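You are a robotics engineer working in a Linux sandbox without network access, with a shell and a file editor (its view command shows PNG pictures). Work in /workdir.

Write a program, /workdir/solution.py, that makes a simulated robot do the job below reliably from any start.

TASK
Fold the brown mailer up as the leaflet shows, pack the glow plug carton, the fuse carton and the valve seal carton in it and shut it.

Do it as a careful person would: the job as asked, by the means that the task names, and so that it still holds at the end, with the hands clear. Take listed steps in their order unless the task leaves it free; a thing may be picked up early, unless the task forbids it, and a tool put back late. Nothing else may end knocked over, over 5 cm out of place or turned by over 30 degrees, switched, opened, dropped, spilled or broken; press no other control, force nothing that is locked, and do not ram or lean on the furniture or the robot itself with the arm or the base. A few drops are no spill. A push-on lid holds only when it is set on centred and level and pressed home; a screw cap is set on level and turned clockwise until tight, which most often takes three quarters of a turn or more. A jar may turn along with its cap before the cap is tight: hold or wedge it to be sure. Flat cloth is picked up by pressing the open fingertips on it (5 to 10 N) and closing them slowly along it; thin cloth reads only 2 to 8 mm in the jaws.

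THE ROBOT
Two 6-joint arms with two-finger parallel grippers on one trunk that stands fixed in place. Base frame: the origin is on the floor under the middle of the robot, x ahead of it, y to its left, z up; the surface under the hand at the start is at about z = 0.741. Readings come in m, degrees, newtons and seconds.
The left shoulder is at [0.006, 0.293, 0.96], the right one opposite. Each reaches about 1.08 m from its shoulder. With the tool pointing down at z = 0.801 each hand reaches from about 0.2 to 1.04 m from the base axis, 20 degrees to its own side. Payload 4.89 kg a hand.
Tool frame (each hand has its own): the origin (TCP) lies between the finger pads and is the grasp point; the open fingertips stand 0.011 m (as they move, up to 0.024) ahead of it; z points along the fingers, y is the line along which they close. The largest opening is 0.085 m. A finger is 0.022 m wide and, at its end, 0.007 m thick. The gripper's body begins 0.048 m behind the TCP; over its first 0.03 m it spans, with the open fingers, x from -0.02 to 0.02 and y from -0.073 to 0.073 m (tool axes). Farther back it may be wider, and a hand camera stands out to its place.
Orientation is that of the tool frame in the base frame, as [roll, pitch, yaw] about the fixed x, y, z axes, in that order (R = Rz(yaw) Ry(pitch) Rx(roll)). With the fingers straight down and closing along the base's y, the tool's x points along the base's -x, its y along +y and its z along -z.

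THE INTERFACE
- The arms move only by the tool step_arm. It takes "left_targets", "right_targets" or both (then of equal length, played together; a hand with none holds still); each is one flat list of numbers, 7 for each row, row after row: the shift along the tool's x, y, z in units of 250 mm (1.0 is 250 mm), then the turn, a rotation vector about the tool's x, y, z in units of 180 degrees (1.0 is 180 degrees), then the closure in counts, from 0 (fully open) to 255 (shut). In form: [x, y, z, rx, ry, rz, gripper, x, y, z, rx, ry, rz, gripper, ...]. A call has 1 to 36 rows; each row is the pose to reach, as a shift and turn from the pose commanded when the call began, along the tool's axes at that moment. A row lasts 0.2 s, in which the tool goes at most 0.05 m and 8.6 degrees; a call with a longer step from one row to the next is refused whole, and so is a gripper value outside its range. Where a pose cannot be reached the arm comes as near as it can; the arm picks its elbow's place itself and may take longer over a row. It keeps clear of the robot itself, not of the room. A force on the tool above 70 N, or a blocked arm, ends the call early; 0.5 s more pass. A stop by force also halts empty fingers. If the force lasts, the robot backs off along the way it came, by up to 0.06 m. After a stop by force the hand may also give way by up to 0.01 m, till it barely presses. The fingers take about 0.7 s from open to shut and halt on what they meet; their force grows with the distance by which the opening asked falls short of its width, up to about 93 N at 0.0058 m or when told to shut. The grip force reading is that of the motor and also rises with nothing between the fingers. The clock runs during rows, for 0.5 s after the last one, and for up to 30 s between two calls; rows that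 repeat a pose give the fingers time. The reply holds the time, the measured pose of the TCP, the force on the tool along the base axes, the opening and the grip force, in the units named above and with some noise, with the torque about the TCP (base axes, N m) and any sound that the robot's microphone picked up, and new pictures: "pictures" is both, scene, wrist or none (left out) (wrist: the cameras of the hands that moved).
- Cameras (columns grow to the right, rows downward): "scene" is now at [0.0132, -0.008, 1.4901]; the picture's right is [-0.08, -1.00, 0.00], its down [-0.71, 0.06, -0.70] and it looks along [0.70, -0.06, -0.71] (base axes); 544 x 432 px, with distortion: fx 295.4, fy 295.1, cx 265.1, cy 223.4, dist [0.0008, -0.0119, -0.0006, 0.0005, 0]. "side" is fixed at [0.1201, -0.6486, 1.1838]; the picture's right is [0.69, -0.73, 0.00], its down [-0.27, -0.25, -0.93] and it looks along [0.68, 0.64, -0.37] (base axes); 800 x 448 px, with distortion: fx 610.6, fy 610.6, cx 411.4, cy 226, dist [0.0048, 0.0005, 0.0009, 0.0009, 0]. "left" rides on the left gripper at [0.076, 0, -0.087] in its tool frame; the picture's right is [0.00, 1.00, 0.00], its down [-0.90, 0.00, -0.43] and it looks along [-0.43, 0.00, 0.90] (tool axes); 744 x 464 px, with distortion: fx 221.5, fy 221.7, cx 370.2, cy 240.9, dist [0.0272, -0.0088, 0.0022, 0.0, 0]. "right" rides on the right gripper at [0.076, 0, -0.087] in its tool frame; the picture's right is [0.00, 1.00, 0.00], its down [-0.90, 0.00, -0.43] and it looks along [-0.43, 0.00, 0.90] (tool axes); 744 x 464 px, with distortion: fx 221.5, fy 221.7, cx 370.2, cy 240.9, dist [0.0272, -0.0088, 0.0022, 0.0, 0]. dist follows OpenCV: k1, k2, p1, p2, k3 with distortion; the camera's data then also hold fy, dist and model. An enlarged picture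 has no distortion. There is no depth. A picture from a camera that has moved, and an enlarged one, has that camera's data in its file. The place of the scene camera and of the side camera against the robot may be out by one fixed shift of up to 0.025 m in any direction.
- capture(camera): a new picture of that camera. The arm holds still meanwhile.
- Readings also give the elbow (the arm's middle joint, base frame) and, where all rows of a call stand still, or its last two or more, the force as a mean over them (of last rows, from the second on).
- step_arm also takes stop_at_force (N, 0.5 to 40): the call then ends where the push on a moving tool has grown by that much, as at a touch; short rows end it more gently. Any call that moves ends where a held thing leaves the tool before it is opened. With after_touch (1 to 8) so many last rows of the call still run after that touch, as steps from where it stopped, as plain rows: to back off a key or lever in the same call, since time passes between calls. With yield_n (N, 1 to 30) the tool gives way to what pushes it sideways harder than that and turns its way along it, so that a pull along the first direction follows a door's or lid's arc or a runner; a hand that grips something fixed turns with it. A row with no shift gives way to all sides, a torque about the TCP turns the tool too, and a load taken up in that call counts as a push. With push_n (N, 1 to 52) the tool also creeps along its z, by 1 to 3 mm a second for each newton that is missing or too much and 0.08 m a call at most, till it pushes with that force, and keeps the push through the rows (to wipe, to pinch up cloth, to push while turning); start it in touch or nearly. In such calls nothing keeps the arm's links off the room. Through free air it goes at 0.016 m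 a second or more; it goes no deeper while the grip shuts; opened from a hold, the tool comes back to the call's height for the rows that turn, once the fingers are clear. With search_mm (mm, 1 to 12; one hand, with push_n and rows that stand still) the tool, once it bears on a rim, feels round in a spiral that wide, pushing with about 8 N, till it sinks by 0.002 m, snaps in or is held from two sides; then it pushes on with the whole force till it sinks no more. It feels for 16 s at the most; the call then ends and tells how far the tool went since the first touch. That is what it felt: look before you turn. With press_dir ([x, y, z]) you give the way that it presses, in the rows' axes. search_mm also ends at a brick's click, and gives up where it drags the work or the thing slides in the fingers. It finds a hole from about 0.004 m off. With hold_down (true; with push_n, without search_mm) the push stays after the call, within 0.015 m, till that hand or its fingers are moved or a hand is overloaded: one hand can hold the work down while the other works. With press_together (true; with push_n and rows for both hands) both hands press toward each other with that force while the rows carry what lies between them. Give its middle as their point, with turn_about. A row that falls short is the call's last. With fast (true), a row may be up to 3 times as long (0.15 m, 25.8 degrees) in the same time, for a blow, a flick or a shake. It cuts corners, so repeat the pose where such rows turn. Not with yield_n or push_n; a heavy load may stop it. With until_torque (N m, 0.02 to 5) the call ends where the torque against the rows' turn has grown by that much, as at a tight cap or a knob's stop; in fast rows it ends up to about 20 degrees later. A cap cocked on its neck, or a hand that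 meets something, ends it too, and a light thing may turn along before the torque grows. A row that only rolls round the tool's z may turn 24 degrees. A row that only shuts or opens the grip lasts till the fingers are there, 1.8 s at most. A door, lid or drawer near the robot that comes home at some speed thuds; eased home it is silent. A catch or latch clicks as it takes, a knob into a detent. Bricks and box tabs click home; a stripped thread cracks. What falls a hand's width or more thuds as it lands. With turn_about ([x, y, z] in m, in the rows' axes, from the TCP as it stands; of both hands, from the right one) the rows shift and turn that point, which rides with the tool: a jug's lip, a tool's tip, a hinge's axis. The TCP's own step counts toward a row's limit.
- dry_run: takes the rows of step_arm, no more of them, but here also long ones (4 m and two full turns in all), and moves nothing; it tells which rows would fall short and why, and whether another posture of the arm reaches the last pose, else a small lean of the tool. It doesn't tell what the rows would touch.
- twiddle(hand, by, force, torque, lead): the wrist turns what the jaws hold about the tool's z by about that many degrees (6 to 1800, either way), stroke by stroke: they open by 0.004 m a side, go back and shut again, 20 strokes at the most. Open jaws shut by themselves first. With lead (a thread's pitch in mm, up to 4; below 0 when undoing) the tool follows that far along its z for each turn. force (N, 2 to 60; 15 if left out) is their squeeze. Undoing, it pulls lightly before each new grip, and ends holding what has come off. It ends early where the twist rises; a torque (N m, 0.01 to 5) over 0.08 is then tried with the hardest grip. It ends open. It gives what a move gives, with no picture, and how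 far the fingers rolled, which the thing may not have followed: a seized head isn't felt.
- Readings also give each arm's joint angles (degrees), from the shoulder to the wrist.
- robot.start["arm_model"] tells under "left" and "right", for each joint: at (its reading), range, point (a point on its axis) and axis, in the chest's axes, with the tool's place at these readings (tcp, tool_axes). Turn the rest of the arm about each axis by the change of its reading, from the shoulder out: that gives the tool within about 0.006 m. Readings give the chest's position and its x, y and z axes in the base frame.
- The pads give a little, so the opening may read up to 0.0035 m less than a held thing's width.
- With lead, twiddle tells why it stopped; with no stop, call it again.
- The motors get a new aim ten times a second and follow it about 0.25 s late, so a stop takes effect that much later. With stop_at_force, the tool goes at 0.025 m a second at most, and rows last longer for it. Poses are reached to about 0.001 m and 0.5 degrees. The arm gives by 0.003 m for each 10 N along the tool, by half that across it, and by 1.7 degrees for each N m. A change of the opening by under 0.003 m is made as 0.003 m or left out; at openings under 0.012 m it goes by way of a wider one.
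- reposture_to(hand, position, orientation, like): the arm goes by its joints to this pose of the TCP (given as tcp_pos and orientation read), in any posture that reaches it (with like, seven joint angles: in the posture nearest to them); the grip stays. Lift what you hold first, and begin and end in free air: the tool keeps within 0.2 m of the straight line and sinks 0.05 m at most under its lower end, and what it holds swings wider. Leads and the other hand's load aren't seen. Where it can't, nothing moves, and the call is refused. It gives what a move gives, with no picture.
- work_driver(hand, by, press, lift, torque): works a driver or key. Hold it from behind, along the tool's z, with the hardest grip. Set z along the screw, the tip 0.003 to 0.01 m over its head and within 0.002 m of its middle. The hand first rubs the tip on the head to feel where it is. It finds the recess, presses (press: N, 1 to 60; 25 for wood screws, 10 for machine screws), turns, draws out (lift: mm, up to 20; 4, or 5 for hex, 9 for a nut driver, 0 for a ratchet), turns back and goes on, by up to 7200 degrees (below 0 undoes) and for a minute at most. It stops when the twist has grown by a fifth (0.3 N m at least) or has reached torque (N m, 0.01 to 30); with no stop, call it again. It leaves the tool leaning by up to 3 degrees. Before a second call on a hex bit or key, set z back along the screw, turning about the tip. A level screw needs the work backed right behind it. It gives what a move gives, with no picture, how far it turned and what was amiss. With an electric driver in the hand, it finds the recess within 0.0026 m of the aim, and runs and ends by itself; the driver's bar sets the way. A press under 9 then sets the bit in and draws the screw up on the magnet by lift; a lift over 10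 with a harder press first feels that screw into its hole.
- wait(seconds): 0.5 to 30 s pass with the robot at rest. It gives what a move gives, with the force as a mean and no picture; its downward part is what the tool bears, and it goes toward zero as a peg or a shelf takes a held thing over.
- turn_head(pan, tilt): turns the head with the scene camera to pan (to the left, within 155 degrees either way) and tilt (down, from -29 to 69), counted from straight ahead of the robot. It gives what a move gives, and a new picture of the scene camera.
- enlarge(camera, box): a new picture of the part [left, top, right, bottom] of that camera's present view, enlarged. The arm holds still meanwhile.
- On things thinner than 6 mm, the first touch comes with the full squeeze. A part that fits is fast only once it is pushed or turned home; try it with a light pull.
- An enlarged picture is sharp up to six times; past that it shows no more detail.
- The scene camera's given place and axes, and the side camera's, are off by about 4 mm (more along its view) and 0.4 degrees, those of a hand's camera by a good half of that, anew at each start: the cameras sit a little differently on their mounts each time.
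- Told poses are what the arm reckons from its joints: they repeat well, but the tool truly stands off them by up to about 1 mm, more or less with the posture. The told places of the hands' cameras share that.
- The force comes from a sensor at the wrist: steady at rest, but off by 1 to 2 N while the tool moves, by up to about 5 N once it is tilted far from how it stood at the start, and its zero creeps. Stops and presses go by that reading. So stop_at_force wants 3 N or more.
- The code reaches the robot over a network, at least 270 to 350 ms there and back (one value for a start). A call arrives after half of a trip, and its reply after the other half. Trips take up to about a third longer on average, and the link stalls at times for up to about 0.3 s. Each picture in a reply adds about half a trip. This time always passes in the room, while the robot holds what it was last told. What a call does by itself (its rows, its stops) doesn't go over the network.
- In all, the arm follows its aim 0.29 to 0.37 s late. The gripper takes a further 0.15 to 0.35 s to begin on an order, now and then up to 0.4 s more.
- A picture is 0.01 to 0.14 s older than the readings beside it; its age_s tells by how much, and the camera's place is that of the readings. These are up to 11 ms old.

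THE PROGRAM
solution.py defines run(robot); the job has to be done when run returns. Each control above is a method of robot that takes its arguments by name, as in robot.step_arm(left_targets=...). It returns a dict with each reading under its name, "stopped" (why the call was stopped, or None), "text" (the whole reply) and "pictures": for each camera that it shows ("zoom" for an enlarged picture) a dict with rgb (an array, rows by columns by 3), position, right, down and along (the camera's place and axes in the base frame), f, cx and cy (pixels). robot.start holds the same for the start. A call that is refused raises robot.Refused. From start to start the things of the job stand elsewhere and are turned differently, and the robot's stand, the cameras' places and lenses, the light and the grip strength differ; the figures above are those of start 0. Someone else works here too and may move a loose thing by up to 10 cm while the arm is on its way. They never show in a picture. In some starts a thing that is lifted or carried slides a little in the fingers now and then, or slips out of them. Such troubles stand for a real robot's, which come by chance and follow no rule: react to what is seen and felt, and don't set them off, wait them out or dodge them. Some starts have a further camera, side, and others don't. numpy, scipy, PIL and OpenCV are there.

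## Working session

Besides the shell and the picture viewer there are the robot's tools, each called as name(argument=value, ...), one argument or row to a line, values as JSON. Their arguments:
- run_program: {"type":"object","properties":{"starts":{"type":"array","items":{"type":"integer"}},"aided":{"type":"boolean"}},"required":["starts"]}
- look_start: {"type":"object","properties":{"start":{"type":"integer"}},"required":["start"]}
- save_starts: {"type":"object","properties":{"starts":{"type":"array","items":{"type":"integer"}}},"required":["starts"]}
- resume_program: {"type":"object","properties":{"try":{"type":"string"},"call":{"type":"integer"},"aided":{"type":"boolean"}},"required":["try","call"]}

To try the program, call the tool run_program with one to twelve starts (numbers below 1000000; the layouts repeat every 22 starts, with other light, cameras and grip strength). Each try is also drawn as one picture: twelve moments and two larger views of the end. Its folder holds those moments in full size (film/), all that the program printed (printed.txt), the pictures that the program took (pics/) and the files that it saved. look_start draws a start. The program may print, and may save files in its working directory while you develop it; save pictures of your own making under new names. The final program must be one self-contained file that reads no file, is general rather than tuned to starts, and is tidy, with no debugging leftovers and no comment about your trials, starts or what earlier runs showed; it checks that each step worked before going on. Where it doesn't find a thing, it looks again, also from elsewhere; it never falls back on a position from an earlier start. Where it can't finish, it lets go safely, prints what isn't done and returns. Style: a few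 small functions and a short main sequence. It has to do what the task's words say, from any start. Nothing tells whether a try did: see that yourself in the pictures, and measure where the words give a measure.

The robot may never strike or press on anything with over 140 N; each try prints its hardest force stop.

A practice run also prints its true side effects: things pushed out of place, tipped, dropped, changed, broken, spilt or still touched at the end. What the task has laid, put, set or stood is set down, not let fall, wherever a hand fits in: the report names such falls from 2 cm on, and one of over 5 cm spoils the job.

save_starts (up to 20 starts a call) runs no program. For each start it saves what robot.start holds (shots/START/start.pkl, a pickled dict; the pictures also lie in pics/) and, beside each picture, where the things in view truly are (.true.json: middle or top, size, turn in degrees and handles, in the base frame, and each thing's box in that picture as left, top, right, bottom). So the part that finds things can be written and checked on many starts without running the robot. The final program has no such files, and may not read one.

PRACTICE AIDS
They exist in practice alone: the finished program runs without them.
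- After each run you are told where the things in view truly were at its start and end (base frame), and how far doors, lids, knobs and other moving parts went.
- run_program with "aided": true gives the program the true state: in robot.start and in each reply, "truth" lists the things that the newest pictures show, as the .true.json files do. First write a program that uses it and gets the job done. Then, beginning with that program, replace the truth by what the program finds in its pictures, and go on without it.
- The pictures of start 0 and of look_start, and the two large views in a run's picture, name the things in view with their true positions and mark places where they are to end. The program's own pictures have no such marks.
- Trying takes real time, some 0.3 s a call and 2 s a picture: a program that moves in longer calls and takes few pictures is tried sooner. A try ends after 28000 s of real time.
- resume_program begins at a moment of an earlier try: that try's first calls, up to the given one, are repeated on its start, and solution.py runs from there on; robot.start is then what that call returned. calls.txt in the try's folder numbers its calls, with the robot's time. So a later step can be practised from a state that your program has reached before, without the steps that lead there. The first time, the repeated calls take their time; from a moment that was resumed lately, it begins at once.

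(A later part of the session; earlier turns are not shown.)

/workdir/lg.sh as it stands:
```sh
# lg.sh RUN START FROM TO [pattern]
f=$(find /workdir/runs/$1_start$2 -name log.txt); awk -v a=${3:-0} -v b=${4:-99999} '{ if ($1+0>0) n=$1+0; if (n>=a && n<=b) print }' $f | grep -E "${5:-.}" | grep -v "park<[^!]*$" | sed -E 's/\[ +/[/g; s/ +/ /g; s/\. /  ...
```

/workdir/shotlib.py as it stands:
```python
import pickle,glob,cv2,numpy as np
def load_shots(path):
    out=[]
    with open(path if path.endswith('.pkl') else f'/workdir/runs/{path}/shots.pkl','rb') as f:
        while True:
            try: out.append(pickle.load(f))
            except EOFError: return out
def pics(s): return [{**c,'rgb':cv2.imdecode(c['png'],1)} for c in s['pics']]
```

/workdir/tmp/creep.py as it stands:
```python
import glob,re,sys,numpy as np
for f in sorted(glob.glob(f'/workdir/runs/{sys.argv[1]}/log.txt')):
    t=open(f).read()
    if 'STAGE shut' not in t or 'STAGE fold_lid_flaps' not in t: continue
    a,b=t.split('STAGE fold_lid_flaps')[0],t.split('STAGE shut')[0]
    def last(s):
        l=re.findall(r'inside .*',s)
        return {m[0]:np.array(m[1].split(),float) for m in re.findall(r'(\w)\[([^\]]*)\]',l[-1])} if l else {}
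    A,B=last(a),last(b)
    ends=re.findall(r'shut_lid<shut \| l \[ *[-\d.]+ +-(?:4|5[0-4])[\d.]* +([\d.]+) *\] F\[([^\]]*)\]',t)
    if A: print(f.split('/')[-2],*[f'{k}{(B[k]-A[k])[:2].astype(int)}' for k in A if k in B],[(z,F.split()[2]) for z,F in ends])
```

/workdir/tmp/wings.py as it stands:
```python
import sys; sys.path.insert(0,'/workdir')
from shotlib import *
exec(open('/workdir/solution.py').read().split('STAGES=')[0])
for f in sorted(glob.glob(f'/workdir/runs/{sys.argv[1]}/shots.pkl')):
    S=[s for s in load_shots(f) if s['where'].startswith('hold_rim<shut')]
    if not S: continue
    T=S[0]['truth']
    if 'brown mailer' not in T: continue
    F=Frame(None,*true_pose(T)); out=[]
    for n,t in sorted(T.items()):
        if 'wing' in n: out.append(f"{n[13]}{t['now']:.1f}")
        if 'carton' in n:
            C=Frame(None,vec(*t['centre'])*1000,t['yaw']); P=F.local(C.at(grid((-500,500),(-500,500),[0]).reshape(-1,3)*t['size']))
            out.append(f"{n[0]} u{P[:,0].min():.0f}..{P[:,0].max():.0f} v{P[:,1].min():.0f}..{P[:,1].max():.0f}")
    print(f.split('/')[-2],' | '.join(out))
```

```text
truly, at the end (base frame, m): brown mailer middle [0.716, 0.164, 0.744], turned -90.0 degrees; glow plug carton middle [0.755, 0.173, 0.755], turned 90.0 degrees; brown mailer inside top [0.72, 0.164, 0.746], turned -90.0 degrees; fuse carton middle [0.705, 0.127, 0.754], turned 92.0 degrees; valve seal carton middle [0.7, 0.207, 0.755], turned 0.0 degrees; brown mailer left wall top middle [0.716, 0.259, 0.813], turned to 92.7 degrees (shut 90.0, open 0.0); brown mailer right wall top middle [0.716, 0.069, 0.813], turned to 90.3 degrees (shut 90.0, open 0.0); brown mailer left front ear middle [0.684, 0.259, 0.778], turned to 89.5 degrees (shut 90.0, open 0.0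); brown mailer left outer wall middle [0.716, 0.263, 0.779], turned to 89.6 degrees (shut 90.0, open 0.0); brown mailer right front ear middle [0.684, 0.069, 0.778], turned to 89.5 degrees (shut 90.0, open 0.0); brown mailer right outer wall middle [0.716, 0.066, 0.779], turned to 89.6 degrees (shut 90.0, open 0.0); brown mailer left lid wing middle [0.717, 0.249, 0.786], turned to 94.8 degrees (shut 90.0, open 0.0); brown mailer left inner wall middle [0.716, 0.256, 0.779], turned to 86.7 degrees (shut 90.0, open 0.0); brown mailer right inner wall middle [0.716, 0.073, 0.779], turned to 89.1 degrees (shut 90.0, open 0.0); brown mailer right lid wing middle [0.718, 0.079, 0.785], turned to 94.4 degrees (shut 90.0, open 0.0); brown mailer left back ear middle [0.746, 0.259, 0.777], turned to 89.5 degrees (shut 90.0, open 0.0)
truly, parts that move: brown mailer right front ear turns from 90 (shut) to 0 (open) degrees: -0 at the start, -0 to 149.8 on the way, 89.5 at the end; brown mailer left inner wall turns from 90 (shut) to 0 (open) degrees: 0 at the start, 0 to 108.7 on the way, 86.7 at the end; brown mailer left front ear turns from 90 (shut) to 0 (open) degrees: -0 at the start, -0 to 150.7 on the way, 89.5 at the end; brown mailer left wall top turns from 90 (shut) to 0 (open) degrees: 0 at the start, 0 to 94.7 on the way, 92.7 at the end; brown mailer right inner wall turns from 90 (shut) to 0 (open) degrees: 0 at the start, 0 to 109.7 on the way, 89.1 at the end; brown mailer right wall top turns from 90 (shut) to 0 (open) degrees: 0 at the start, 0 to 93.9 on the way, 90.3 at the end; brown mailer left outer wall turns from 90 (shut) to 0 (open) degrees: -0 at the start, -0 to 90.3 on the way, 89.6 at the end; brown mailer right outer wall turns from 90 (shut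) to 0 (open) degrees: -0 at the start, -0 to 90.3 on the way, 89.6 at the end
shut 449 [1.4 1.4 0.4]

start 436101: the program ran to its end; ended at 1202 s after 611 calls; force stops 0; side effects: none; picture: runs/090_start436101/film.png
truly, at the start (base frame, m): brown mailer middle [0.74, -0.241, 0.75], turned -109.0 degrees; glow plug carton middle [0.772, 0.214, 0.757], turned 146.0 degrees; brown mailer inside top [0.744, -0.242, 0.751], turned -109.0 degrees; fuse carton middle [0.642, -0.569, 0.757], turned -132.0 degrees; valve seal carton middle [0.81, -0.537, 0.756], turned 123.0 degrees; brown mailer left front ear middle [0.694, -0.098, 0.75], turned to -0.0 degrees (shut 90.0, open 0.0); brown mailer front wall middle [0.654, -0.211, 0.75], turned to 0.0 degrees (shut 90.0, open 0.0); brown mailer left wall top middle [0.795, -0.079, 0.75], turned to 0.0 degrees (shut 90.0, open 0.0); brown mailer left inner wall middle [0.807, -0.044, 0.75], turned to 0.0 degrees (shut 90.0, open 0.0); brown mailer left outer wall middle [0.783, -0.115, 0.75], turned to -0.0 degrees (shut 90.0, open 0.0); brown mailer right front ear middle [0.616, -0.325, 0.75], turned to -0.0 degrees (shut 90.0, open 0.0); brown mailer right inner wall middle [0.672, -0.437, 0.75], turned to 0.0 degrees (shut 90.0, open 0.0); brown mailer right wall top middle [0.684, -0.402, 0.75], turned to 0.0 degrees (shut 90.0, open 0.0); brown mailer right outer wall middle [0.697, -0.366, 0.75], turned to -0.0 degrees (shut 90.0, open 0.0); brown mailer left back ear middle [0.863, -0.156, 0.75], turned to 0.0 degrees (shut 90.0, open 0.0)
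truly, at the end (base frame, m): brown mailer middle [0.695, 0.165, 0.75], turned -90.0 degrees; glow plug carton middle [0.733, 0.167, 0.76], turned 90.0 degrees; brown mailer inside top [0.699, 0.165, 0.751], turned -90.0 degrees; fuse carton middle [0.687, 0.122, 0.76], turned -90.0 degrees; valve seal carton middle [0.683, 0.192, 0.759], turned 179.0 degrees; brown mailer left wall top middle [0.695, 0.26, 0.819], turned to 84.5 degrees (shut 90.0, open 0.0); brown mailer right wall top middle [0.695, 0.07, 0.819], turned to 89.8 degrees (shut 90.0, open 0.0); brown mailer left front ear middle [0.663, 0.26, 0.783], turned to 89.5 degrees (shut 90.0, open 0.0); brown mailer left outer wall middle [0.695, 0.264, 0.785], turned to 89.6 degrees (shut 90.0, open 0.0); brown mailer right front ear middle [0.663, 0.07, 0.783], turned to 89.5 degrees (shut 90.0, open 0.0); brown mailer right outer wall middle [0.695, 0.066, 0.785], turned to 89.6 degrees (shut 90.0, open 0.0); brown mailer left inner wall middle [0.695, 0.256, 0.786], turned to 94.9 degrees (shut 90.0, open 0.0); brown mailer left lid wing middle [0.696, 0.25, 0.791], turned to 94.8 degrees (shut 90.0, open 0.0); brown mailer right inner wall middle [0.695, 0.074, 0.785], turned to 89.6 degrees (shut 90.0, open 0.0); brown mailer right lid wing middle [0.697, 0.08, 0.791], turned to 95.2 degrees (shut 90.0, open 0.0); brown mailer left back ear middle [0.725, 0.26, 0.783], turned to 89.5 degrees (shut 90.0, open 0.0)
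truly, parts that move: brown mailer left front ear turns from 90 (shut) to 0 (open) degrees: -0 at the start, -0 to 149 on the way, 89.5 at the end; brown mailer front wall turns from 90 (shut) to 0 (open) degrees: 0 at the start, -3.7 to 132.2 on the way, 89.4 at the end; brown mailer left wall top turns from 90 (shut) to 0 (open) degrees: 0 at the start, 0 to 91.7 on the way, 84.5 at the end; brown mailer left inner wall turns from 90 (shut) to 0 (open) degrees: 0 at the start, 0 to 108.9 on the way, 94.9 at the end; brown mailer left outer wall turns from 90 (shut) to 0 (open) degrees: -0 at the start, -0 to 90.3 on the way, 89.6 at the end; brown mailer right front ear turns from 90 (shut) to 0 (open) degrees: -0 at the start, -0 to 149.9 on the way, 89.5 at the end; brown mailer right inner wall turns from 90 (shut) to 0 (open) degrees: 0 at the start, 0 to 109.4 on the way, 89.6 at the end; brown mailer right wall top turns from 90 (shut) to 0 (open) degrees: 0 at the start, 0 to 92.6 on the way, 89.8 at the end
Trying again, since the lid stands ajar.
shut 611 [1.3 2.1 0.6] llw=81 rlw=23

start 505116: the program ran to its end; ended at 1028 s after 493 calls; force stops 0; side effects: none; picture: runs/090_start505116/film.png
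truly, at the start (base frame, m): brown mailer middle [0.732, -0.018, 0.734], turned -78.0 degrees; glow plug carton middle [0.792, 0.327, 0.741], turned 47.0 degrees; brown mailer inside top [0.736, -0.017, 0.735], turned -78.0 degrees; fuse carton middle [0.952, -0.18, 0.74], turned -32.0 degrees; valve seal carton middle [0.854, -0.315, 0.741], turned 163.0 degrees; brown mailer right front ear middle [0.67, -0.154, 0.734], turned to -0.0 degrees (shut 90.0, open 0.0); brown mailer right inner wall middle [0.777, -0.221, 0.734], turned to 0.0 degrees (shut 90.0, open 0.0); brown mailer right wall top middle [0.769, -0.185, 0.734], turned to 0.0 degrees (shut 90.0, open 0.0); brown mailer left inner wall middle [0.687, 0.185, 0.734], turned to 0.0 degrees (shut 90.0, open 0.0); brown mailer left front ear middle [0.619, 0.08, 0.734], turned to -0.0 degrees (shut 90.0, open 0.0); brown mailer right outer wall middle [0.761, -0.148, 0.734], turned to -0.0 degrees (shut 90.0, open 0.0); brown mailer left wall top middle [0.695, 0.149, 0.734], turned to 0.0 degrees (shut 90.0, open 0.0); brown mailer front wall middle [0.643, -0.037, 0.734], turned to 0.0 degrees (shut 90.0, open 0.0); brown mailer left outer wall middle [0.704, 0.112, 0.734], turned to -0.0 degrees (shut 90.0, open 0.0); brown mailer left back ear middle [0.794, 0.119, 0.734], turned to 0.0 degrees (shut 90.0, open 0.0); brown mailer right back ear middle [0.845, -0.116, 0.734], turned to 0.0 degrees (shut 90.0, open 0.0)
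truly, at the end (base frame, m): brown mailer middle [0.691, 0.166, 0.734], turned -90.0 degrees; glow plug carton middle [0.729, 0.181, 0.744], turned -90.0 degrees; brown mailer inside top [0.695, 0.166, 0.735], turned -90.0 degrees; fuse carton middle [0.681, 0.13, 0.743], turned -89.0 degrees; valve seal carton middle [0.678, 0.212, 0.744], turned 180.0 degrees; brown mailer left wall top middle [0.69, 0.261, 0.803], turned to 92.0 degrees (shut 90.0, open 0.0); brown mailer right wall top middle [0.691, 0.071, 0.803], turned to 90.6 degrees (shut 90.0, open 0.0); brown mailer left front ear middle [0.659, 0.261, 0.767], turned to 89.5 degrees (shut 90.0, open 0.0); brown mailer right front ear middle [0.659, 0.071, 0.767], turned to 89.5 degrees (shut 90.0, open 0.0); brown mailer left outer wall middle [0.69, 0.264, 0.769], turned to 89.6 degrees (shut 90.0, open 0.0); brown mailer right outer wall middle [0.691, 0.067, 0.769], turned to 89.6 degrees (shut 90.0, open 0.0); brown mailer left inner wall middle [0.69, 0.257, 0.769], turned to 87.4 degrees (shut 90.0, open 0.0); brown mailer left lid wing middle [0.692, 0.25, 0.775], turned to 95.5 degrees (shut 90.0, open 0.0); brown mailer right inner wall middle [0.691, 0.074, 0.769], turned to 88.8 degrees (shut 90.0, open 0.0); brown mailer right lid wing middle [0.693, 0.081, 0.775], turned to 95.8 degrees (shut 90.0, open 0.0); brown mailer left back ear middle [0.721, 0.261, 0.767], turned to 89.5 degrees (shut 90.0, open 0.0)
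truly, parts that move: brown mailer right front ear turns from 90 (shut) to 0 (open) degrees: -0 at the start, -0 to 150 on the way, 89.5 at the end; brown mailer right inner wall turns from 90 (shut) to 0 (open) degrees: 0 at the start, 0 to 109.7 on the way, 88.8 at the end; brown mailer right wall top turns from 90 (shut) to 0 (open) degrees: 0 at the start, 0 to 93.8 on the way, 90.6 at the end; brown mailer left inner wall turns from 90 (shut) to 0 (open) degrees: 0 at the start, 0 to 108.3 on the way, 87.4 at the end; brown mailer left front ear turns from 90 (shut) to 0 (open) degrees: -0 at the start, -0 to 150.3 on the way, 89.5 at the end; brown mailer right outer wall turns from 90 (shut) to 0 (open) degrees: -0 at the start, -0 to 90.3 on the way, 89.6 at the end; brown mailer left wall top turns from 90 (shut) to 0 (open) degrees: 0 at the start, 0 to 94.2 on the way, 92 at the end; brown mailer front wall turns from 90 (shut) to 0 (open) degrees: 0 at the start, -3.6 to 132.2 on the way, 89.3 at the end
shut 493 [0.8 2.2 0.4]

start 574132: the program ran to its end; ended at 1095 s after 534 calls; force stops 0; side effects: none; picture: runs/090_start574132/film.png
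truly, at the start (base frame, m): brown mailer middle [0.741, -0.029, 0.737], turned -93.0 degrees; glow plug carton middle [0.949, 0.365, 0.745], turned -24.0 degrees; brown mailer inside top [0.745, -0.029, 0.739], turned -93.0 degrees; fuse carton middle [0.952, -0.38, 0.743], turned -20.0 degrees; valve seal carton middle [1.042, -0.184, 0.745], turned 166.0 degrees; brown mailer right inner wall middle [0.729, -0.237, 0.737], turned to 0.0 degrees (shut 90.0, open 0.0); brown mailer right wall top middle [0.731, -0.2, 0.737], turned to 0.0 degrees (shut 90.0, open 0.0); brown mailer left front ear middle [0.657, 0.096, 0.737], turned to -0.0 degrees (shut 90.0, open 0.0); brown mailer right outer wall middle [0.733, -0.162, 0.737], turned to -0.0 degrees (shut 90.0, open 0.0); brown mailer right front ear middle [0.645, -0.144, 0.737], turned to -0.0 degrees (shut 90.0, open 0.0); brown mailer left inner wall middle [0.752, 0.179, 0.737], turned to 0.0 degrees (shut 90.0, open 0.0); brown mailer left wall top middle [0.75, 0.141, 0.737], turned to 0.0 degrees (shut 90.0, open 0.0); brown mailer left outer wall middle [0.748, 0.104, 0.737], turned to -0.0 degrees (shut 90.0, open 0.0); brown mailer front wall middle [0.65, -0.024, 0.737], turned to -0.0 degrees (shut 90.0, open 0.0); brown mailer right back ear middle [0.824, -0.154, 0.737], turned to 0.0 degrees (shut 90.0, open 0.0); brown mailer left back ear middle [0.836, 0.086, 0.737], turned to 0.0 degrees (shut 90.0, open 0.0)
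truly, at the end (base frame, m): brown mailer middle [0.776, 0.159, 0.737], turned -90.0 degrees; glow plug carton middle [0.816, 0.17, 0.748], turned -90.0 degrees; brown mailer inside top [0.78, 0.159, 0.739], turned -90.0 degrees; fuse carton middle [0.767, 0.124, 0.746], turned -90.0 degrees; valve seal carton middle [0.763, 0.205, 0.748], turned 179.0 degrees; brown mailer right wall top middle [0.775, 0.064, 0.806], turned to 91.0 degrees (shut 90.0, open 0.0); brown mailer left wall top middle [0.776, 0.254, 0.806], turned to 92.9 degrees (shut 90.0, open 0.0); brown mailer left front ear middle [0.745, 0.254, 0.771], turned to 89.5 degrees (shut 90.0, open 0.0); brown mailer right front ear middle [0.744, 0.064, 0.771], turned to 89.5 degrees (shut 90.0, open 0.0); brown mailer left outer wall middle [0.776, 0.258, 0.772], turned to 89.6 degrees (shut 90.0, open 0.0); brown mailer right outer wall middle [0.775, 0.061, 0.772], turned to 89.6 degrees (shut 90.0, open 0.0); brown mailer right inner wall middle [0.776, 0.068, 0.772], turned to 88.4 degrees (shut 90.0, open 0.0); brown mailer left inner wall middle [0.776, 0.25, 0.772], turned to 86.5 degrees (shut 90.0, open 0.0); brown mailer left lid wing middle [0.778, 0.244, 0.778], turned to 95.4 degrees (shut 90.0, open 0.0); brown mailer right lid wing middle [0.777, 0.075, 0.778], turned to 95.6 degrees (shut 90.0, open 0.0); brown mailer right back ear middle [0.806, 0.064, 0.77], turned to 89.5 degrees (shut 90.0, open 0.0)
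truly, parts that move: brown mailer right inner wall turns from 90 (shut) to 0 (open) degrees: 0 at the start, 0 to 109.9 on the way, 88.4 at the end; brown mailer right wall top turns from 90 (shut) to 0 (open) degrees: 0 at the start, 0 to 94.4 on the way, 91 at the end; brown mailer left front ear turns from 90 (shut) to 0 (open) degrees: -0 at the start, -0 to 151.5 on the way, 89.5 at the end; brown mailer right outer wall turns from 90 (shut) to 0 (open) degrees: -0 at the start, -0 to 90.3 on the way, 89.6 at the end; brown mailer right front ear turns from 90 (shut) to 0 (open) degrees: -0 at the start, -0 to 153.1 on the way, 89.5 at the end; brown mailer left inner wall turns from 90 (shut) to 0 (open) degrees: 0 at the start, 0 to 108.4 on the way, 86.5 at the end; brown mailer left wall top turns from 90 (shut) to 0 (open) degrees: 0 at the start, 0 to 94.7 on the way, 92.9 at the end; brown mailer left outer wall turns from 90 (shut) to 0 (open) degrees: -0 at the start, -0 to 90.3 on the way, 89.6 at the end
shut 534 [1.5 2.3 0.4] tf=83

start 643147: the program ran to its end; ended at 1135 s after 544 calls; force stops 0; side effects: none; picture: runs/090_start643147/film.png
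truly, at the start (base frame, m): brown mailer middle [0.759, -0.09, 0.746], turned -64.0 degrees; glow plug carton middle [0.7, 0.256, 0.754], turned -106.0 degrees; brown mailer inside top [0.762, -0.088, 0.748], turned -64.0 degrees; fuse carton middle [0.729, -0.356, 0.752], turned -170.0 degrees; valve seal carton middle [1.036, -0.225, 0.753], turned -25.0 degrees; brown mailer left inner wall middle [0.668, 0.098, 0.746], turned to 0.0 degrees (shut 90.0, open 0.0); brown mailer left wall top middle [0.684, 0.064, 0.746], turned to 0.0 degrees (shut 90.0, open 0.0); brown mailer left outer wall middle [0.701, 0.03, 0.746], turned to -0.0 degrees (shut 90.0, open 0.0); brown mailer right front ear middle [0.73, -0.237, 0.746], turned to -0.0 degrees (shut 90.0, open 0.0); brown mailer left back ear middle [0.787, 0.057, 0.746], turned to 0.0 degrees (shut 90.0, open 0.0); brown mailer left front ear middle [0.626, -0.021, 0.746], turned to -0.0 degrees (shut 90.0, open 0.0); brown mailer right inner wall middle [0.849, -0.277, 0.746], turned to 0.0 degrees (shut 90.0, open 0.0); brown mailer right wall top middle [0.833, -0.244, 0.746], turned to 0.0 degrees (shut 90.0, open 0.0); brown mailer left lid wing middle [0.872, 0.09, 0.746], turned to 0.0 degrees (shut 90.0, open 0.0); brown mailer right outer wall middle [0.816, -0.21, 0.746], turned to -0.0 degrees (shut 90.0, open 0.0); brown mailer front wall middle [0.677, -0.129, 0.746], turned to 0.0 degrees (shut 90.0, open 0.0)
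truly, at the end (base frame, m): brown mailer middle [0.732, 0.169, 0.746], turned -90.0 degrees; glow plug carton middle [0.773, 0.181, 0.757], turned 90.0 degrees; brown mailer inside top [0.736, 0.169, 0.748], turned -90.0 degrees; fuse carton middle [0.723, 0.134, 0.755], turned -91.0 degrees; valve seal carton middle [0.722, 0.214, 0.756], turned 0.0 degrees; brown mailer left wall top middle [0.732, 0.264, 0.815], turned to 92.6 degrees (shut 90.0, open 0.0); brown mailer right wall top middle [0.732, 0.074, 0.815], turned to 91.3 degrees (shut 90.0, open 0.0); brown mailer left front ear middle [0.701, 0.264, 0.78], turned to 89.5 degrees (shut 90.0, open 0.0); brown mailer left outer wall middle [0.732, 0.267, 0.781], turned to 89.6 degrees (shut 90.0, open 0.0); brown mailer right front ear middle [0.7, 0.074, 0.78], turned to 89.5 degrees (shut 90.0, open 0.0); brown mailer right outer wall middle [0.732, 0.07, 0.781], turned to 89.6 degrees (shut 90.0, open 0.0); brown mailer left inner wall middle [0.732, 0.26, 0.781], turned to 86.8 degrees (shut 90.0, open 0.0); brown mailer left lid wing middle [0.734, 0.254, 0.788], turned to 95.0 degrees (shut 90.0, open 0.0); brown mailer right inner wall middle [0.732, 0.077, 0.781], turned to 88.1 degrees (shut 90.0, open 0.0); brown mailer right lid wing middle [0.733, 0.084, 0.788], turned to 95.0 degrees (shut 90.0, open 0.0); brown mailer left back ear middle [0.763, 0.264, 0.779], turned to 89.5 degrees (shut 90.0, open 0.0)
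truly, parts that move: brown mailer left inner wall turns from 90 (shut) to 0 (open) degrees: 0 at the start, 0 to 109.7 on the way, 86.8 at the end; brown mailer left wall top turns from 90 (shut) to 0 (open) degrees: 0 at the start, 0 to 94.8 on the way, 92.6 at the end; brown mailer left outer wall turns from 90 (shut) to 0 (open) degrees: -0 at the start, -0 to 90.3 on the way, 89.6 at the end; brown mailer right front ear turns from 90 (shut) to 0 (open) degrees: -0 at the start, -0 to 150.7 on the way, 89.5 at the end; brown mailer left back ear turns from 90 (shut) to 0 (open) degrees: 0 at the start, -21.4 to 150.7 on the way, 89.5 at the end; brown mailer left front ear turns from 90 (shut) to 0 (open) degrees: -0 at the start, -0 to 150.5 on the way, 89.5 at the end; brown mailer right inner wall turns from 90 (shut) to 0 (open) degrees: 0 at the start, 0 to 109.7 on the way, 88.1 at the end; brown mailer right wall top turns from 90 (shut) to 0 (open) degrees: 0 at the start, 0 to 93.9 on the way, 91.3 at the end
shut 544 [1.5 2.2 0.7] tf=84

start 712156: the program ran to its end; ended at 1218 s after 603 calls; force stops 0; side effects: none; picture: runs/090_start712156/film.png
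truly, at the start (base frame, m): brown mailer middle [0.81, -0.209, 0.738], turned 135.0 degrees; glow plug carton middle [0.834, 0.135, 0.746], turned -128.0 degrees; brown mailer inside top [0.807, -0.212, 0.739], turned 135.0 degrees; fuse carton middle [0.796, -0.557, 0.745], turned -92.0 degrees; valve seal carton middle [1.021, -0.54, 0.745], turned 58.0 degrees; brown mailer right inner wall middle [0.663, -0.062, 0.738], turned to 0.0 degrees (shut 90.0, open 0.0); brown mailer right wall top middle [0.689, -0.088, 0.738], turned to -0.0 degrees (shut 90.0, open 0.0); brown mailer tuck flap middle [0.622, -0.397, 0.738], turned to -0.0 degrees (shut 90.0, open 0.0); brown mailer right front ear middle [0.789, -0.06, 0.738], turned to -0.0 degrees (shut 90.0, open 0.0); brown mailer right outer wall middle [0.716, -0.115, 0.738], turned to -0.0 degrees (shut 90.0, open 0.0); brown mailer right back ear middle [0.662, -0.187, 0.738], turned to 0.0 degrees (shut 90.0, open 0.0); brown mailer lid middle [0.683, -0.336, 0.738], turned to -0.0 degrees (shut 90.0, open 0.0); brown mailer left lid wing middle [0.763, -0.416, 0.738], turned to 0.0 degrees (shut 90.0, open 0.0); brown mailer right lid wing middle [0.603, -0.257, 0.738], turned to 0.0 degrees (shut 90.0, open 0.0); brown mailer front wall middle [0.874, -0.145, 0.738], turned to 0.0 degrees (shut 90.0, open 0.0); brown mailer back wall middle [0.746, -0.273, 0.738], turned to -0.0 degrees (shut 90.0, open 0.0)
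truly, at the end (base frame, m): brown mailer middle [0.774, 0.156, 0.738], turned -90.0 degrees; glow plug carton middle [0.813, 0.168, 0.749], turned 90.0 degrees; brown mailer inside top [0.778, 0.155, 0.739], turned -90.0 degrees; fuse carton middle [0.764, 0.124, 0.748], turned -90.0 degrees; valve seal carton middle [0.759, 0.199, 0.748], turned -1.0 degrees; brown mailer left wall top middle [0.774, 0.251, 0.807], turned to 91.9 degrees (shut 90.0, open 0.0); brown mailer right wall top middle [0.773, 0.06, 0.807], turned to 90.7 degrees (shut 90.0, open 0.0); brown mailer left front ear middle [0.742, 0.251, 0.771], turned to 89.5 degrees (shut 90.0, open 0.0); brown mailer left outer wall middle [0.774, 0.254, 0.773], turned to 89.6 degrees (shut 90.0, open 0.0); brown mailer right front ear middle [0.741, 0.061, 0.771], turned to 89.5 degrees (shut 90.0, open 0.0); brown mailer right outer wall middle [0.773, 0.057, 0.773], turned to 89.6 degrees (shut 90.0, open 0.0); brown mailer left lid wing middle [0.776, 0.24, 0.779], turned to 94.8 degrees (shut 90.0, open 0.0); brown mailer left inner wall middle [0.774, 0.247, 0.773], turned to 87.5 degrees (shut 90.0, open 0.0); brown mailer right lid wing middle [0.775, 0.07, 0.779], turned to 94.1 degrees (shut 90.0, open 0.0); brown mailer right inner wall middle [0.773, 0.064, 0.773], turned to 88.7 degrees (shut 90.0, open 0.0); brown mailer left back ear middle [0.805, 0.25, 0.771], turned to 89.5 degrees (shut 90.0, open 0.0)
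truly, parts that move: brown mailer right inner wall turns from 90 (shut) to 0 (open) degrees: 0 at the start, 0 to 108.9 on the way, 88.7 at the end; brown mailer right wall top turns from 90 (shut) to 0 (open) degrees: -0 at the start, -0 to 94.4 on the way, 90.7 at the end; brown mailer tuck flap turns from 90 (shut) to 0 (open) degrees: -0 at the start, -0 to 113.5 on the way, 88.1 at the end; brown mailer right front ear turns from 90 (shut) to 0 (open) degrees: -0 at the start, -0 to 149.9 on the way, 89.5 at the end; brown mailer right outer wall turns from 90 (shut) to 0 (open) degrees: -0 at the start, -0 to 90.3 on the way, 89.6 at the end; brown mailer right back ear turns from 90 (shut) to 0 (open) degrees: 0 at the start, -21.8 to 151.3 on the way, 89.5 at the end; brown mailer lid turns from 90 (shut) to 0 (open) degrees: -0 at the start, -22.3 to 91.5 on the way, 91.5 at the end; brown mailer left lid wing turns from 90 (shut) to 0 (open) degrees: 0 at the start, -0.2 to 167.5 on the way, 94.8 at the end
shut 603 [1.5 2.1 0.6]

start 781167: the program ran to its end; ended at 1052 s after 494 calls; force stops 0; side effects: none; picture: runs/090_start781167/film.png
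truly, at the start (base frame, m): brown mailer middle [0.729, 0.082, 0.744], turned -78.0 degrees; glow plug carton middle [0.885, 0.375, 0.751], turned -20.0 degrees; brown mailer inside top [0.733, 0.083, 0.746], turned -78.0 degrees; fuse carton middle [0.663, -0.216, 0.751], turned 168.0 degrees; valve seal carton middle [0.932, -0.108, 0.751], turned -174.0 degrees; brown mailer left inner wall middle [0.686, 0.286, 0.744], turned to 0.0 degrees (shut 90.0, open 0.0); brown mailer left wall top middle [0.694, 0.249, 0.744], turned to 0.0 degrees (shut 90.0, open 0.0); brown mailer left outer wall middle [0.702, 0.212, 0.744], turned to -0.0 degrees (shut 90.0, open 0.0); brown mailer right front ear middle [0.666, -0.054, 0.744], turned to -0.0 degrees (shut 90.0, open 0.0); brown mailer left back ear middle [0.792, 0.218, 0.744], turned to 0.0 degrees (shut 90.0, open 0.0); brown mailer left front ear middle [0.617, 0.181, 0.744], turned to -0.0 degrees (shut 90.0, open 0.0); brown mailer right inner wall middle [0.772, -0.122, 0.744], turned to 0.0 degrees (shut 90.0, open 0.0); brown mailer right wall top middle [0.764, -0.085, 0.744], turned to 0.0 degrees (shut 90.0, open 0.0); brown mailer left lid wing middle [0.882, 0.229, 0.744], turned to 0.0 degrees (shut 90.0, open 0.0); brown mailer right outer wall middle [0.756, -0.048, 0.744], turned to -0.0 degrees (shut 90.0, open 0.0); brown mailer back wall middle [0.818, 0.101, 0.744], turned to -0.0 degrees (shut 90.0, open 0.0)
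truly, at the end (base frame, m): brown mailer middle [0.699, 0.172, 0.744], turned -90.0 degrees; glow plug carton middle [0.736, 0.182, 0.754], turned -89.0 degrees; brown mailer inside top [0.703, 0.172, 0.746], turned -90.0 degrees; fuse carton middle [0.689, 0.134, 0.754], turned 90.0 degrees; valve seal carton middle [0.686, 0.215, 0.754], turned -180.0 degrees; brown mailer left wall top middle [0.699, 0.267, 0.813], turned to 92.6 degrees (shut 90.0, open 0.0); brown mailer right wall top middle [0.698, 0.077, 0.813], turned to 91.3 degrees (shut 90.0, open 0.0); brown mailer left front ear middle [0.667, 0.267, 0.778], turned to 89.5 degrees (shut 90.0, open 0.0); brown mailer left outer wall middle [0.699, 0.271, 0.779], turned to 89.6 degrees (shut 90.0, open 0.0); brown mailer right front ear middle [0.667, 0.077, 0.778], turned to 89.5 degrees (shut 90.0, open 0.0); brown mailer right outer wall middle [0.698, 0.074, 0.779], turned to 89.6 degrees (shut 90.0, open 0.0); brown mailer left inner wall middle [0.699, 0.263, 0.779], turned to 86.8 degrees (shut 90.0, open 0.0); brown mailer left lid wing middle [0.701, 0.256, 0.786], turned to 96.6 degrees (shut 90.0, open 0.0); brown mailer right lid wing middle [0.7, 0.087, 0.786], turned to 94.7 degrees (shut 90.0, open 0.0); brown mailer right inner wall middle [0.698, 0.081, 0.779], turned to 88.1 degrees (shut 90.0, open 0.0); brown mailer left back ear middle [0.73, 0.267, 0.777], turned to 89.5 degrees (shut 90.0, open 0.0)
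truly, parts that move: brown mailer left inner wall turns from 90 (shut) to 0 (open) degrees: 0 at the start, 0 to 109.2 on the way, 86.8 at the end; brown mailer left wall top turns from 90 (shut) to 0 (open) degrees: 0 at the start, 0 to 94.7 on the way, 92.6 at the end; brown mailer left outer wall turns from 90 (shut) to 0 (open) degrees: -0 at the start, -0 to 90.3 on the way, 89.6 at the end; brown mailer right front ear turns from 90 (shut) to 0 (open) degrees: -0 at the start, -0 to 152.7 on the way, 89.5 at the end; brown mailer left back ear turns from 90 (shut) to 0 (open) degrees: 0 at the start, -24.2 to 151.8 on the way, 89.5 at the end; brown mailer left front ear turns from 90 (shut) to 0 (open) degrees: -0 at the start, -0 to 151.4 on the way, 89.5 at the end; brown mailer right inner wall turns from 90 (shut) to 0 (open) degrees: 0 at the start, 0 to 109.8 on the way, 88.1 at the end; brown mailer right wall top turns from 90 (shut) to 0 (open) degrees: 0 at the start, 0 to 94.6 on the way, 91.3 at the end
shut 494 [1.3 1.4 0.5] tf=83
```

```bash
cd /workdir; python3 tmp/wings.py '090*'; python3 tmp/creep.py '090*' | cut -c1-90; sh lg.sh 090 160039 400 505 "inside|carton valve|set_down|STAGE|felt|slide" 140 | uniq; echo; sh lg.sh 090 436101 480 999 "inside|STAGE|felt|slide|s shut_lid|LOOK shut|!!" 150 | uniq
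```

```text
090_start160039 l95.3 | r96.2 | f u4..72 v-32..12 | g u-66..40 v24..54 | v u-69..-15 v-52..15
090_start22008 l94.2 | r96.3 | f u-8..68 v-37..11 | g u-62..40 v25..55 | v u-70..-18 v-49..15
090_start229054 l95.0 | r96.6 | f u2..70 v-30..13 | g u-69..44 v22..55 | v u-66..-20 v-41..16
090_start298070 l94.6 | r98.0 | f u4..70 v-32..11 | g u-65..45 v23..56 | v u-69..-19 v-44..17
090_start367085 l95.2 | r94.4 | f u1..73 v-35..13 | g u-62..44 v24..54 | v u-69..-17 v-48..16
090_start436101 l94.8 | r95.2 | f u5..80 v-32..16 | g u-58..54 v21..53 | v u-52..-2 v-42..18
090_start505116 l95.5 | r95.8 | f u-1..73 v-33..15 | g u-71..42 v23..56 | v u-70..-22 v-41..18
090_start574132 l95.4 | r95.6 | f u-0..70 v-31..14 | g u-62..41 v25..55 | v u-71..-21 v-42..19
090_start643147 l95.6 | r95.1 | f u-1..71 v-32..14 | g u-61..37 v27..55 | v u-70..-20 v-40..20
090_start712156 l94.8 | r94.2 | f u-7..68 v-33..15 | g u-66..42 v24..56 | v u-70..-16 v-47..19
090_start781167 l96.6 | r94.7 | f u4..72 v-31..13 | g u-66..46 v20..54 | v u-70..-16 v-46..20
090_start91023 l94.6 | r98.0 | f u3..69 v-29..14 | g u-70..44 v21..54 | v u-69..-19 v-43..18
090_start160039 g[ 0 -1] f[-1 -3] v[-1 -2] [('74.', '18')]
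090_start22008 g[0 1] f[ 0 -1] v[ 0 -1] [('66.3', '5')]
090_start229054 g[-1  0] f[-1  0] v[3 0] [('65.8', '4')]
090_start298070 g[ 0 -1] f[ 1 -1] v[ 1 -1] [('66.4', '4')]
090_start367085 g[0 0] f[-2 -1] v[0 0] [('66.6', '4')]
090_start436101 g[11 -2] f[5 0] v[18 -1] [('77.4', '26'), ('141.7', '-1'), ('66.1', '2')]
090_start505116 g[1 0] f[0 0] v[0 0] [('66.8', '4')]
090_start574132 g[ 1 -1] f[ 0 -1] v[ 1 -1] [('65.7', '4')]
090_start643147 g[ 0 -1] f[0 0] v[ 0 -1] [('66.4', '8')]
090_start712156 g[0 1] f[1 1] v[1 1] [('66.3', '4')]
090_start781167 g[ 0 -1] f[ 0 -1] v[0 0] [('66.6', '6')]
090_start91023 g[0 0] f[-1  0] v[0 1] [('66.4', '5')]
 inside g[-13 40 12.5] y0 t0 f[39 -8 10.5] y0 t0 v[-42 -17 11.5] y-90 t0
 inside g[-13 39 12.5] y0 t0 f[39 -9 10.5] y0 t0 v[-41 -18 11.5] y-90 t0
 inside g[-12 39 12.5] y0 t0 f[39 -9 10.5] y0 t0 v[-41 -19 11.5] y-90 t0
 inside g[-13 39 12.5] y0 t0 f[39 -10 10.5] y0 t0 v[-42 -19 11.5] y89 t0
 inside g[-13 39 12.5] y0 t0 f[38 -10 10.5] y0 t0 v[-42 -19 11.5] y89 t0
447 ==== STAGE shut
 inside g[-13 39 12.5] y0 t0 f[38 -10 10.5] y0 t0 v[-42 -19 11.5] y-90 t0
 inside g[-13 40 12.5] y-0 t0 f[38 -10 9.5] y-0 t0 v[-42 -20 12.5] y90 t0
 inside g[-14 40 12.5] y-0 t0 f[37 -10 10.5] y-0 t0 v[-42 -19 11.5] y90 t0
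 felt height 84.5
 inside g[-13 40 12.5] y-0 t0 f[38 -10 10.5] y-0 t0 v[-41 -19 11.5] y90 t0
484 ==== STAGE shut
 inside g[-13 40 12.5] y-0 t0 f[38 -9 10.5] y-0 t0 v[-42 -19 11.5] y90 t0
 felt height 84.6

 inside g[-13 39 11.5] y-0 t0 f[38 -8 11.5] y-0 t0 v[-45 -11 10.5] y90 t0
487 ==== STAGE fold_lid_flaps
491 964s slide<fold_lid_flaps | r [95.2 -20.5 44.9] F[0 1 -1] w9.7 g33
492 970s slide<fold_lid_flaps | r [94.3 -21.1 46.7] F[2 -2 14] w9.7 g33
 inside g[-2 37 11.5] y0 t0 f[44 -8 11.5] y0 t0 v[-27 -11 10.5] y89 t0
 inside g[-2 38 11.5] y0 t0 f[43 -8 11.5] y0 t0 v[-27 -11 10.5] y89 t0
 inside g[-2 38 11.5] y0 t0 f[44 -8 11.5] y0 t0 v[-27 -11 10.5] y89 t0
 inside g[-2 37 11.5] y0 t0 f[44 -8 11.5] y0 t0 v[-27 -11 10.5] y89 t0
 inside g[-2 37 11.5] y0 t0 f[43 -8 11.5] y0 t0 v[-27 -12 10.5] y89 t0
 inside g[-2 37 11.5] y-0 t0 f[43 -8 11.5] y-0 t0 v[-27 -12 10.5] y89 t0
546 ==== STAGE shut
 inside g[-2 37 11.5] y0 t0 f[43 -8 11.5] y0 t0 v[-27 -12 10.5] y89 t0
555 1093s shut_lid<shut | l [3.9 49.8 244 ] F[0 1 0] w70.0 g0 | r [94.3 19.5 74.8] F[0 -2 19]
556 1095s shut_lid<shut | l [3.7 49.4 185.2] F[1 0 2] w70.0 g1 | r [94.3 19.5 74.8] F[0 -2 19]
557 1097s shut_lid<shut | l [3.6 38 162.8] F[1 0 3] w40.5 g2 | r [94.3 19.5 74.8] F[0 -2 18]
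558 1102s shut_lid<shut | l [3.1 -27.4 98.7] F[0 -1 4] w41.1 g4 | r [94.4 19.6 74.8] F[0 -2 18]
559 1106s shut_lid<shut | l [3 -44.8 77.4] F[0 9 26] w58.3 g12 | r [94.4 19.7 74.8] F[0 -1 18]
564 LOOK shut_lid<shut q0.46 moved [-0.1 0.1] 0.1 err [-0.2 0.7 0 ] l=80/80 tf=92/98
 inside g[-2 37 11.5] y0 t0 f[43 -8 11.5] y0 t0 v[-27 -12 10.5] y89 t0
569 LOOK shut<persist q0.48 moved [0.2 0.2] -0.1 err [0.1 0.8 -0 ]
 inside g[-2 37 11.5] y0 t0 f[43 -8 11.5] y0 t0 v[-27 -12 10.5] y89 t0
571 1127s feel<feel | l [-0.9 -37.5 91.2] F[-1 1 2] !! STOP stopped in row 4 (left hand): the force on the tool changed by ASKED; the commanded pose n
 felt height 87.8
 inside g[-2 37 11.5] y0 t0 f[43 -8 11.5] y0 t0 v[-27 -12 10.5] y89 t0
582 ==== STAGE shut
 inside g[-2 37 11.5] y0 t0 f[43 -8 11.5] y0 t0 v[-27 -12 10.5] y89 t0
591 1160s shut_lid<shut | l [5.4 -71.4 189.9] F[-1 2 0] w71.3 g0 | r [93.9 20.3 74.9] F[-1 -2 16]
592 1163s shut_lid<shut | l [4.9 -28.3 147.7] F[0 2 0] w71.3 g0 | r [93.9 20.4 74.9] F[-2 -3 17]
593 1165s shut_lid<shut | l [5 -4.1 141.7] F[-1 1 -1] w39.6 g0 | r [94 20.4 74.9] F[-1 -3 17]
594 1170s shut_lid<shut | l [5.3 -24.9 98.6] F[-1 1 1] w39.6 g0 | r [94 20.4 74.9] F[-1 -2 17]
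595 1174s shut_lid<shut | l [5.5 -49.4 66.1] F[0 0 2] w56.8 g0 | r [94 20.5 74.9] F[-1 -2 16]
600 LOOK shut_lid<shut q0.46 moved [1.4 0 ] 0.2 err [0.1 0.7 0.3] fw=88/90 l=92/92 tf=88/88 llw=81/95 rlw=24/95
 inside g[-2 37 11.5] y0 t0 f[43 -8 11.5] y0 t0 v[-27 -12 10.5] y89 t0
605 LOOK shut<persist q0.46 moved [-0.1 0.1] -0.1 err [0.1 0.8 0.1] llw=81/95 rlw=23/95
 inside g[-2 37 11.5] y0 t0 f[43 -8 11.5] y0 t0 v[-27 -12 10.5] y89 t0
607 1195s feel<feel | l [0.1 -38.6 70.4] F[0 1 2] !! STOP stopped in row 12 (left hand): the force on the tool changed by ASKED; the commanded pose no
 felt height 67.4
```

```bash
cd /workdir && sh lg.sh 090 160039 340 400 "inside|carton valve|set_down|STAGE|take<|carry|slide" 170 | uniq; for s in 22008 712156 367085 298070; do echo == $s; sh lg.sh 090 $s 0 999 "inside|carton valve|set_down<put|STAGE fold" 150 | grep -B9 "STAGE fold" | grep -v "area"; done;  sh lg.sh 090 436101 487 496
```

```text
340 700s set_down<put_in | r [33.7 -6.9 17.5] F[2 -1 -1] w74.0 g0
341 702s set_down<put_in | r [12.6 -29.2 96.4] F[2 -1 -1] w74.0 g0
 inside g[-13 40 12.5] y0 t0 f[36 -7 10.5] y-1 t0
 carton valve seal [346 -21] 0 [52.9 67 17.5] q0.58 err [-0.1 0.9 -0 -1.1 -0 -0.5]
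347 712s take<handle | r [345.6 -20.7 60.4] F[0 -1 0] w85.3 g0
 carton valve seal [345 -19] 0 [53.3 66.4 17.4] q0.67 err [0.8 -0.3 -0.2 -0.7 -0.6 -0.6]
349 714s take<handle | r [344.7 -19.5 27.3] F[1 -1 -1] w73.2 g0
350 717s take<handle | r [344.7 -19.1 7.2] F[2 0 -1] w73.2 g0
351 722s take<handle | r [344.8 -19.1 6.6] F[0 -1 -1] w60.5 g0
372 765s take<handle | r [344.4 -19.1 34.6] F[1 -1 -1] w53.2 g3
374 769s carry<put_in | r [239.2 -20.1 36 ] F[0 -1 -1] w53.2 g3
 inside g[-13 40 12.5] y0 t0 f[36 -7 10.5] y-1 t0
378 773s carry<put_in | r [240 -20.4 98.4] F[1 -1 -1] w53.2 g3
379 776s carry<put_in | r [-41.7 -15.9 98.7] F[1 0 -1] w53.2 g3
380 777s carry<set_down | r [-42.4 -15.7 44.2] F[0 0 -1] w53.2 g3
381 780s set_down<put_in | r [-41.9 -15.6 14.4] F[-1 0 1] w53.2 g4
382 782s set_down<put_in | r [-41.5 -16.1 15.6] F[0 0 -1] w60.0 g0
383 784s set_down<put_in | r [-20.4 -37.2 94.5] F[0 0 -2] w60.0 g0
 inside g[-13 40 12.5] y0 t0 f[39 -7 10.5] y0 t0 v[-41 -17 11.5] y89 t0
 carton valve seal area in box 834
388 ==== STAGE fold_lid_flaps
392 800s slide<fold_lid_flaps | r [94.6 -19.2 45.5] F[1 -1 -3] w9.5 g39
393 804s slide<fold_lid_flaps | r [94.8 -18.6 43.1] F[0 -1 0] w9.5 g39
 inside g[-13 40 12.5] y0 t0 f[39 -7 10.5] y0 t0 v[-42 -17 11.5] y-90 t0
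== 22008
 inside g[-11 40 12.5] y1 t0 f[30 -11 11.5] y-0 t0
 carton valve seal [315 40] -89 [50.2 63.2 17.1] q0.55 err [0.1 0.5 -1 -0.8 0.2 -0.9]
 carton valve seal [313 40] 92 [51.2 63.7 17.2] q0.68 err [0.2 -3.1 -0.4 0.2 0.7 -0.8]
 inside g[-11 40 12.5] y1 t0 f[30 -11 11.5] y-0 t0
439 889s set_down<put_in | r [-41.8 -12.4 25.9] F[0 1 0] w50.8 g3 !! STOP stopped in row 8 (right hand): the force on the tool changed by ASKED; the c
440 890s set_down<put_in | r [-41.5 -12.6 27 ] F[1 1 0] w56.8 g0
441 892s set_down<put_in | r [-20.4 -34.8 105.6] F[1 1 -1] w56.8 g0
 inside g[-12 40 12.5] y1 t0 f[29 -11 11.5] y-0 t0 v[-45 -15 11.5] y89 t0
446 ==== STAGE fold_lid_flaps
== 712156
 inside g[-12 39 12.5] y0 t0 f[31 -10 11.5] y0 t0
 carton valve seal [427 258] 78 [50.6 65 17 ] q0.52 err [1.1 -1.2 0.7 -2.4 -1 -0 ]
 carton valve seal [428 259] 78 [52.1 64.4 17.1] q0.69 err [0.2 -0.9 0.6 -0.9 -1.6 0.1]
 inside g[-12 39 12.5] y0 t0 f[31 -10 11.5] y0 t0
508 1025s set_down<put_in | r [-42.4 -13.7 26.4] F[1 2 2] w52.8 g3 !! STOP stopped in row 8 (right hand): the force on the tool changed by ASKED; the 
509 1026s set_down<put_in | r [-42 -14.2 27.6] F[2 2 0] w59.7 g0
510 1028s set_down<put_in | r [-21.1 -36.3 106.6] F[1 2 0] w59.7 g0
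 inside g[-12 39 12.5] y0 t0 f[31 -10 11.5] y0 t0 v[-44 -15 11.5] y89 t0
515 ==== STAGE fold_lid_flaps
== 367085
 inside g[-9 39 12.5] y0 t0 f[33 -10 11.5] y1 t0
 carton valve seal [404 50] 130 [51.3 64.1 17.5] q0.58 err [-0.3 -0.1 -0.3 -0.7 0.1 -0.5]
 carton valve seal [405 52] -51 [51.7 64.3 17.3] q0.68 err [0.9 -2.2 -0.5 -0.3 0.3 -0.7]
 inside g[-9 39 12.5] y0 t0 f[33 -10 11.5] y1 t0
353 728s set_down<put_in | r [-42.6 -13.3 13.3] F[1 -1 4] w51.6 g3 !! STOP stopped in row 10 (right hand): the force on the tool changed by ASKED; the
354 729s set_down<put_in | r [-42.3 -13.6 14.3] F[1 -2 4] w57.3 g0
355 731s set_down<put_in | r [-20 -36.3 93.6] F[1 -1 3] w57.3 g0
 inside g[-9 39 12.5] y0 t0 f[39 -10 11.5] y2 t0 v[-43 -16 12.5] y-90 t0
360 ==== STAGE fold_lid_flaps
== 298070
 inside g[-10 40 11.5] y0 t0 f[36 -9 11.5] y-1 t0
 carton valve seal [401 218] -41 [49.4 62.4 16.9] q0.54 err [-1.3 -0.6 -1 -0.6 1.4 -1.1]
 carton valve seal [399 220] -41 [49.8 62 17 ] q0.70 err [1.3 -0.6 -0.3 -0.2 1 -1 ]
 inside g[-10 40 11.5] y0 t0 f[36 -9 11.5] y-1 t0
406 872s set_down<put_in | r [-44.2 -14.1 13.6] F[0 -2 1] w49.2 g6
407 873s set_down<put_in | r [-43.9 -14.4 14.6] F[1 -1 0] w55.5 g0
408 875s set_down<put_in | r [-21.8 -36.4 92.9] F[0 -2 0] w55.5 g0
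 inside g[-10 40 11.5] y0 t0 f[36 -9 11.5] y-1 t0 v[-45 -13 11.5] y89 t0
413 ==== STAGE fold_lid_flaps
487 LOOK look_for_cartons<handle q0.58 moved [0.4 0.5] 0.4 err [-0.2 1.6 0 ]
 inside g[-13 39 11.5] y-0 t0 f[38 -8 11.5] y-0 t0 v[-45 -11 10.5] y90 t0
 carton valve seal area in box 528
487 ==== STAGE fold_lid_flaps
488 958s grip_wall<fold_lid_flaps | r [94.9 -41 87.4] F[-1 1 0] w29.9 g0
489 960s grip_wall<fold_lid_flaps | r [95 -20.9 44.4] F[0 0 1] w29.9 g0
490 962s grip_wall<fold_lid_flaps | r [94.9 -20.9 42.9] F[-1 3 3] w9.7 g33
491 964s slide<fold_lid_flaps | r [95.2 -20.5 44.9] F[0 1 -1] w9.7 g33
492 970s slide<fold_lid_flaps | r [94.3 -21.1 46.7] F[2 -2 14] w9.7 g33
495 LOOK fold_lid_flaps<persist q0.48 moved [-1.8 -1.1] -0.4 err [-0.4 0.9 0.1]
 inside g[-2 37 11.5] y0 t0 f[44 -8 11.5] y0 t0 v[-27 -11 10.5] y89 t0
496 976s fold_tuck_flap<fold_lid_flaps | l [-49.3 56.4 262.6] F[0 1 0] w49.5 g0 | r [95.7 -19.2 46 ] F[0 -3 8] w9.7 g33
```

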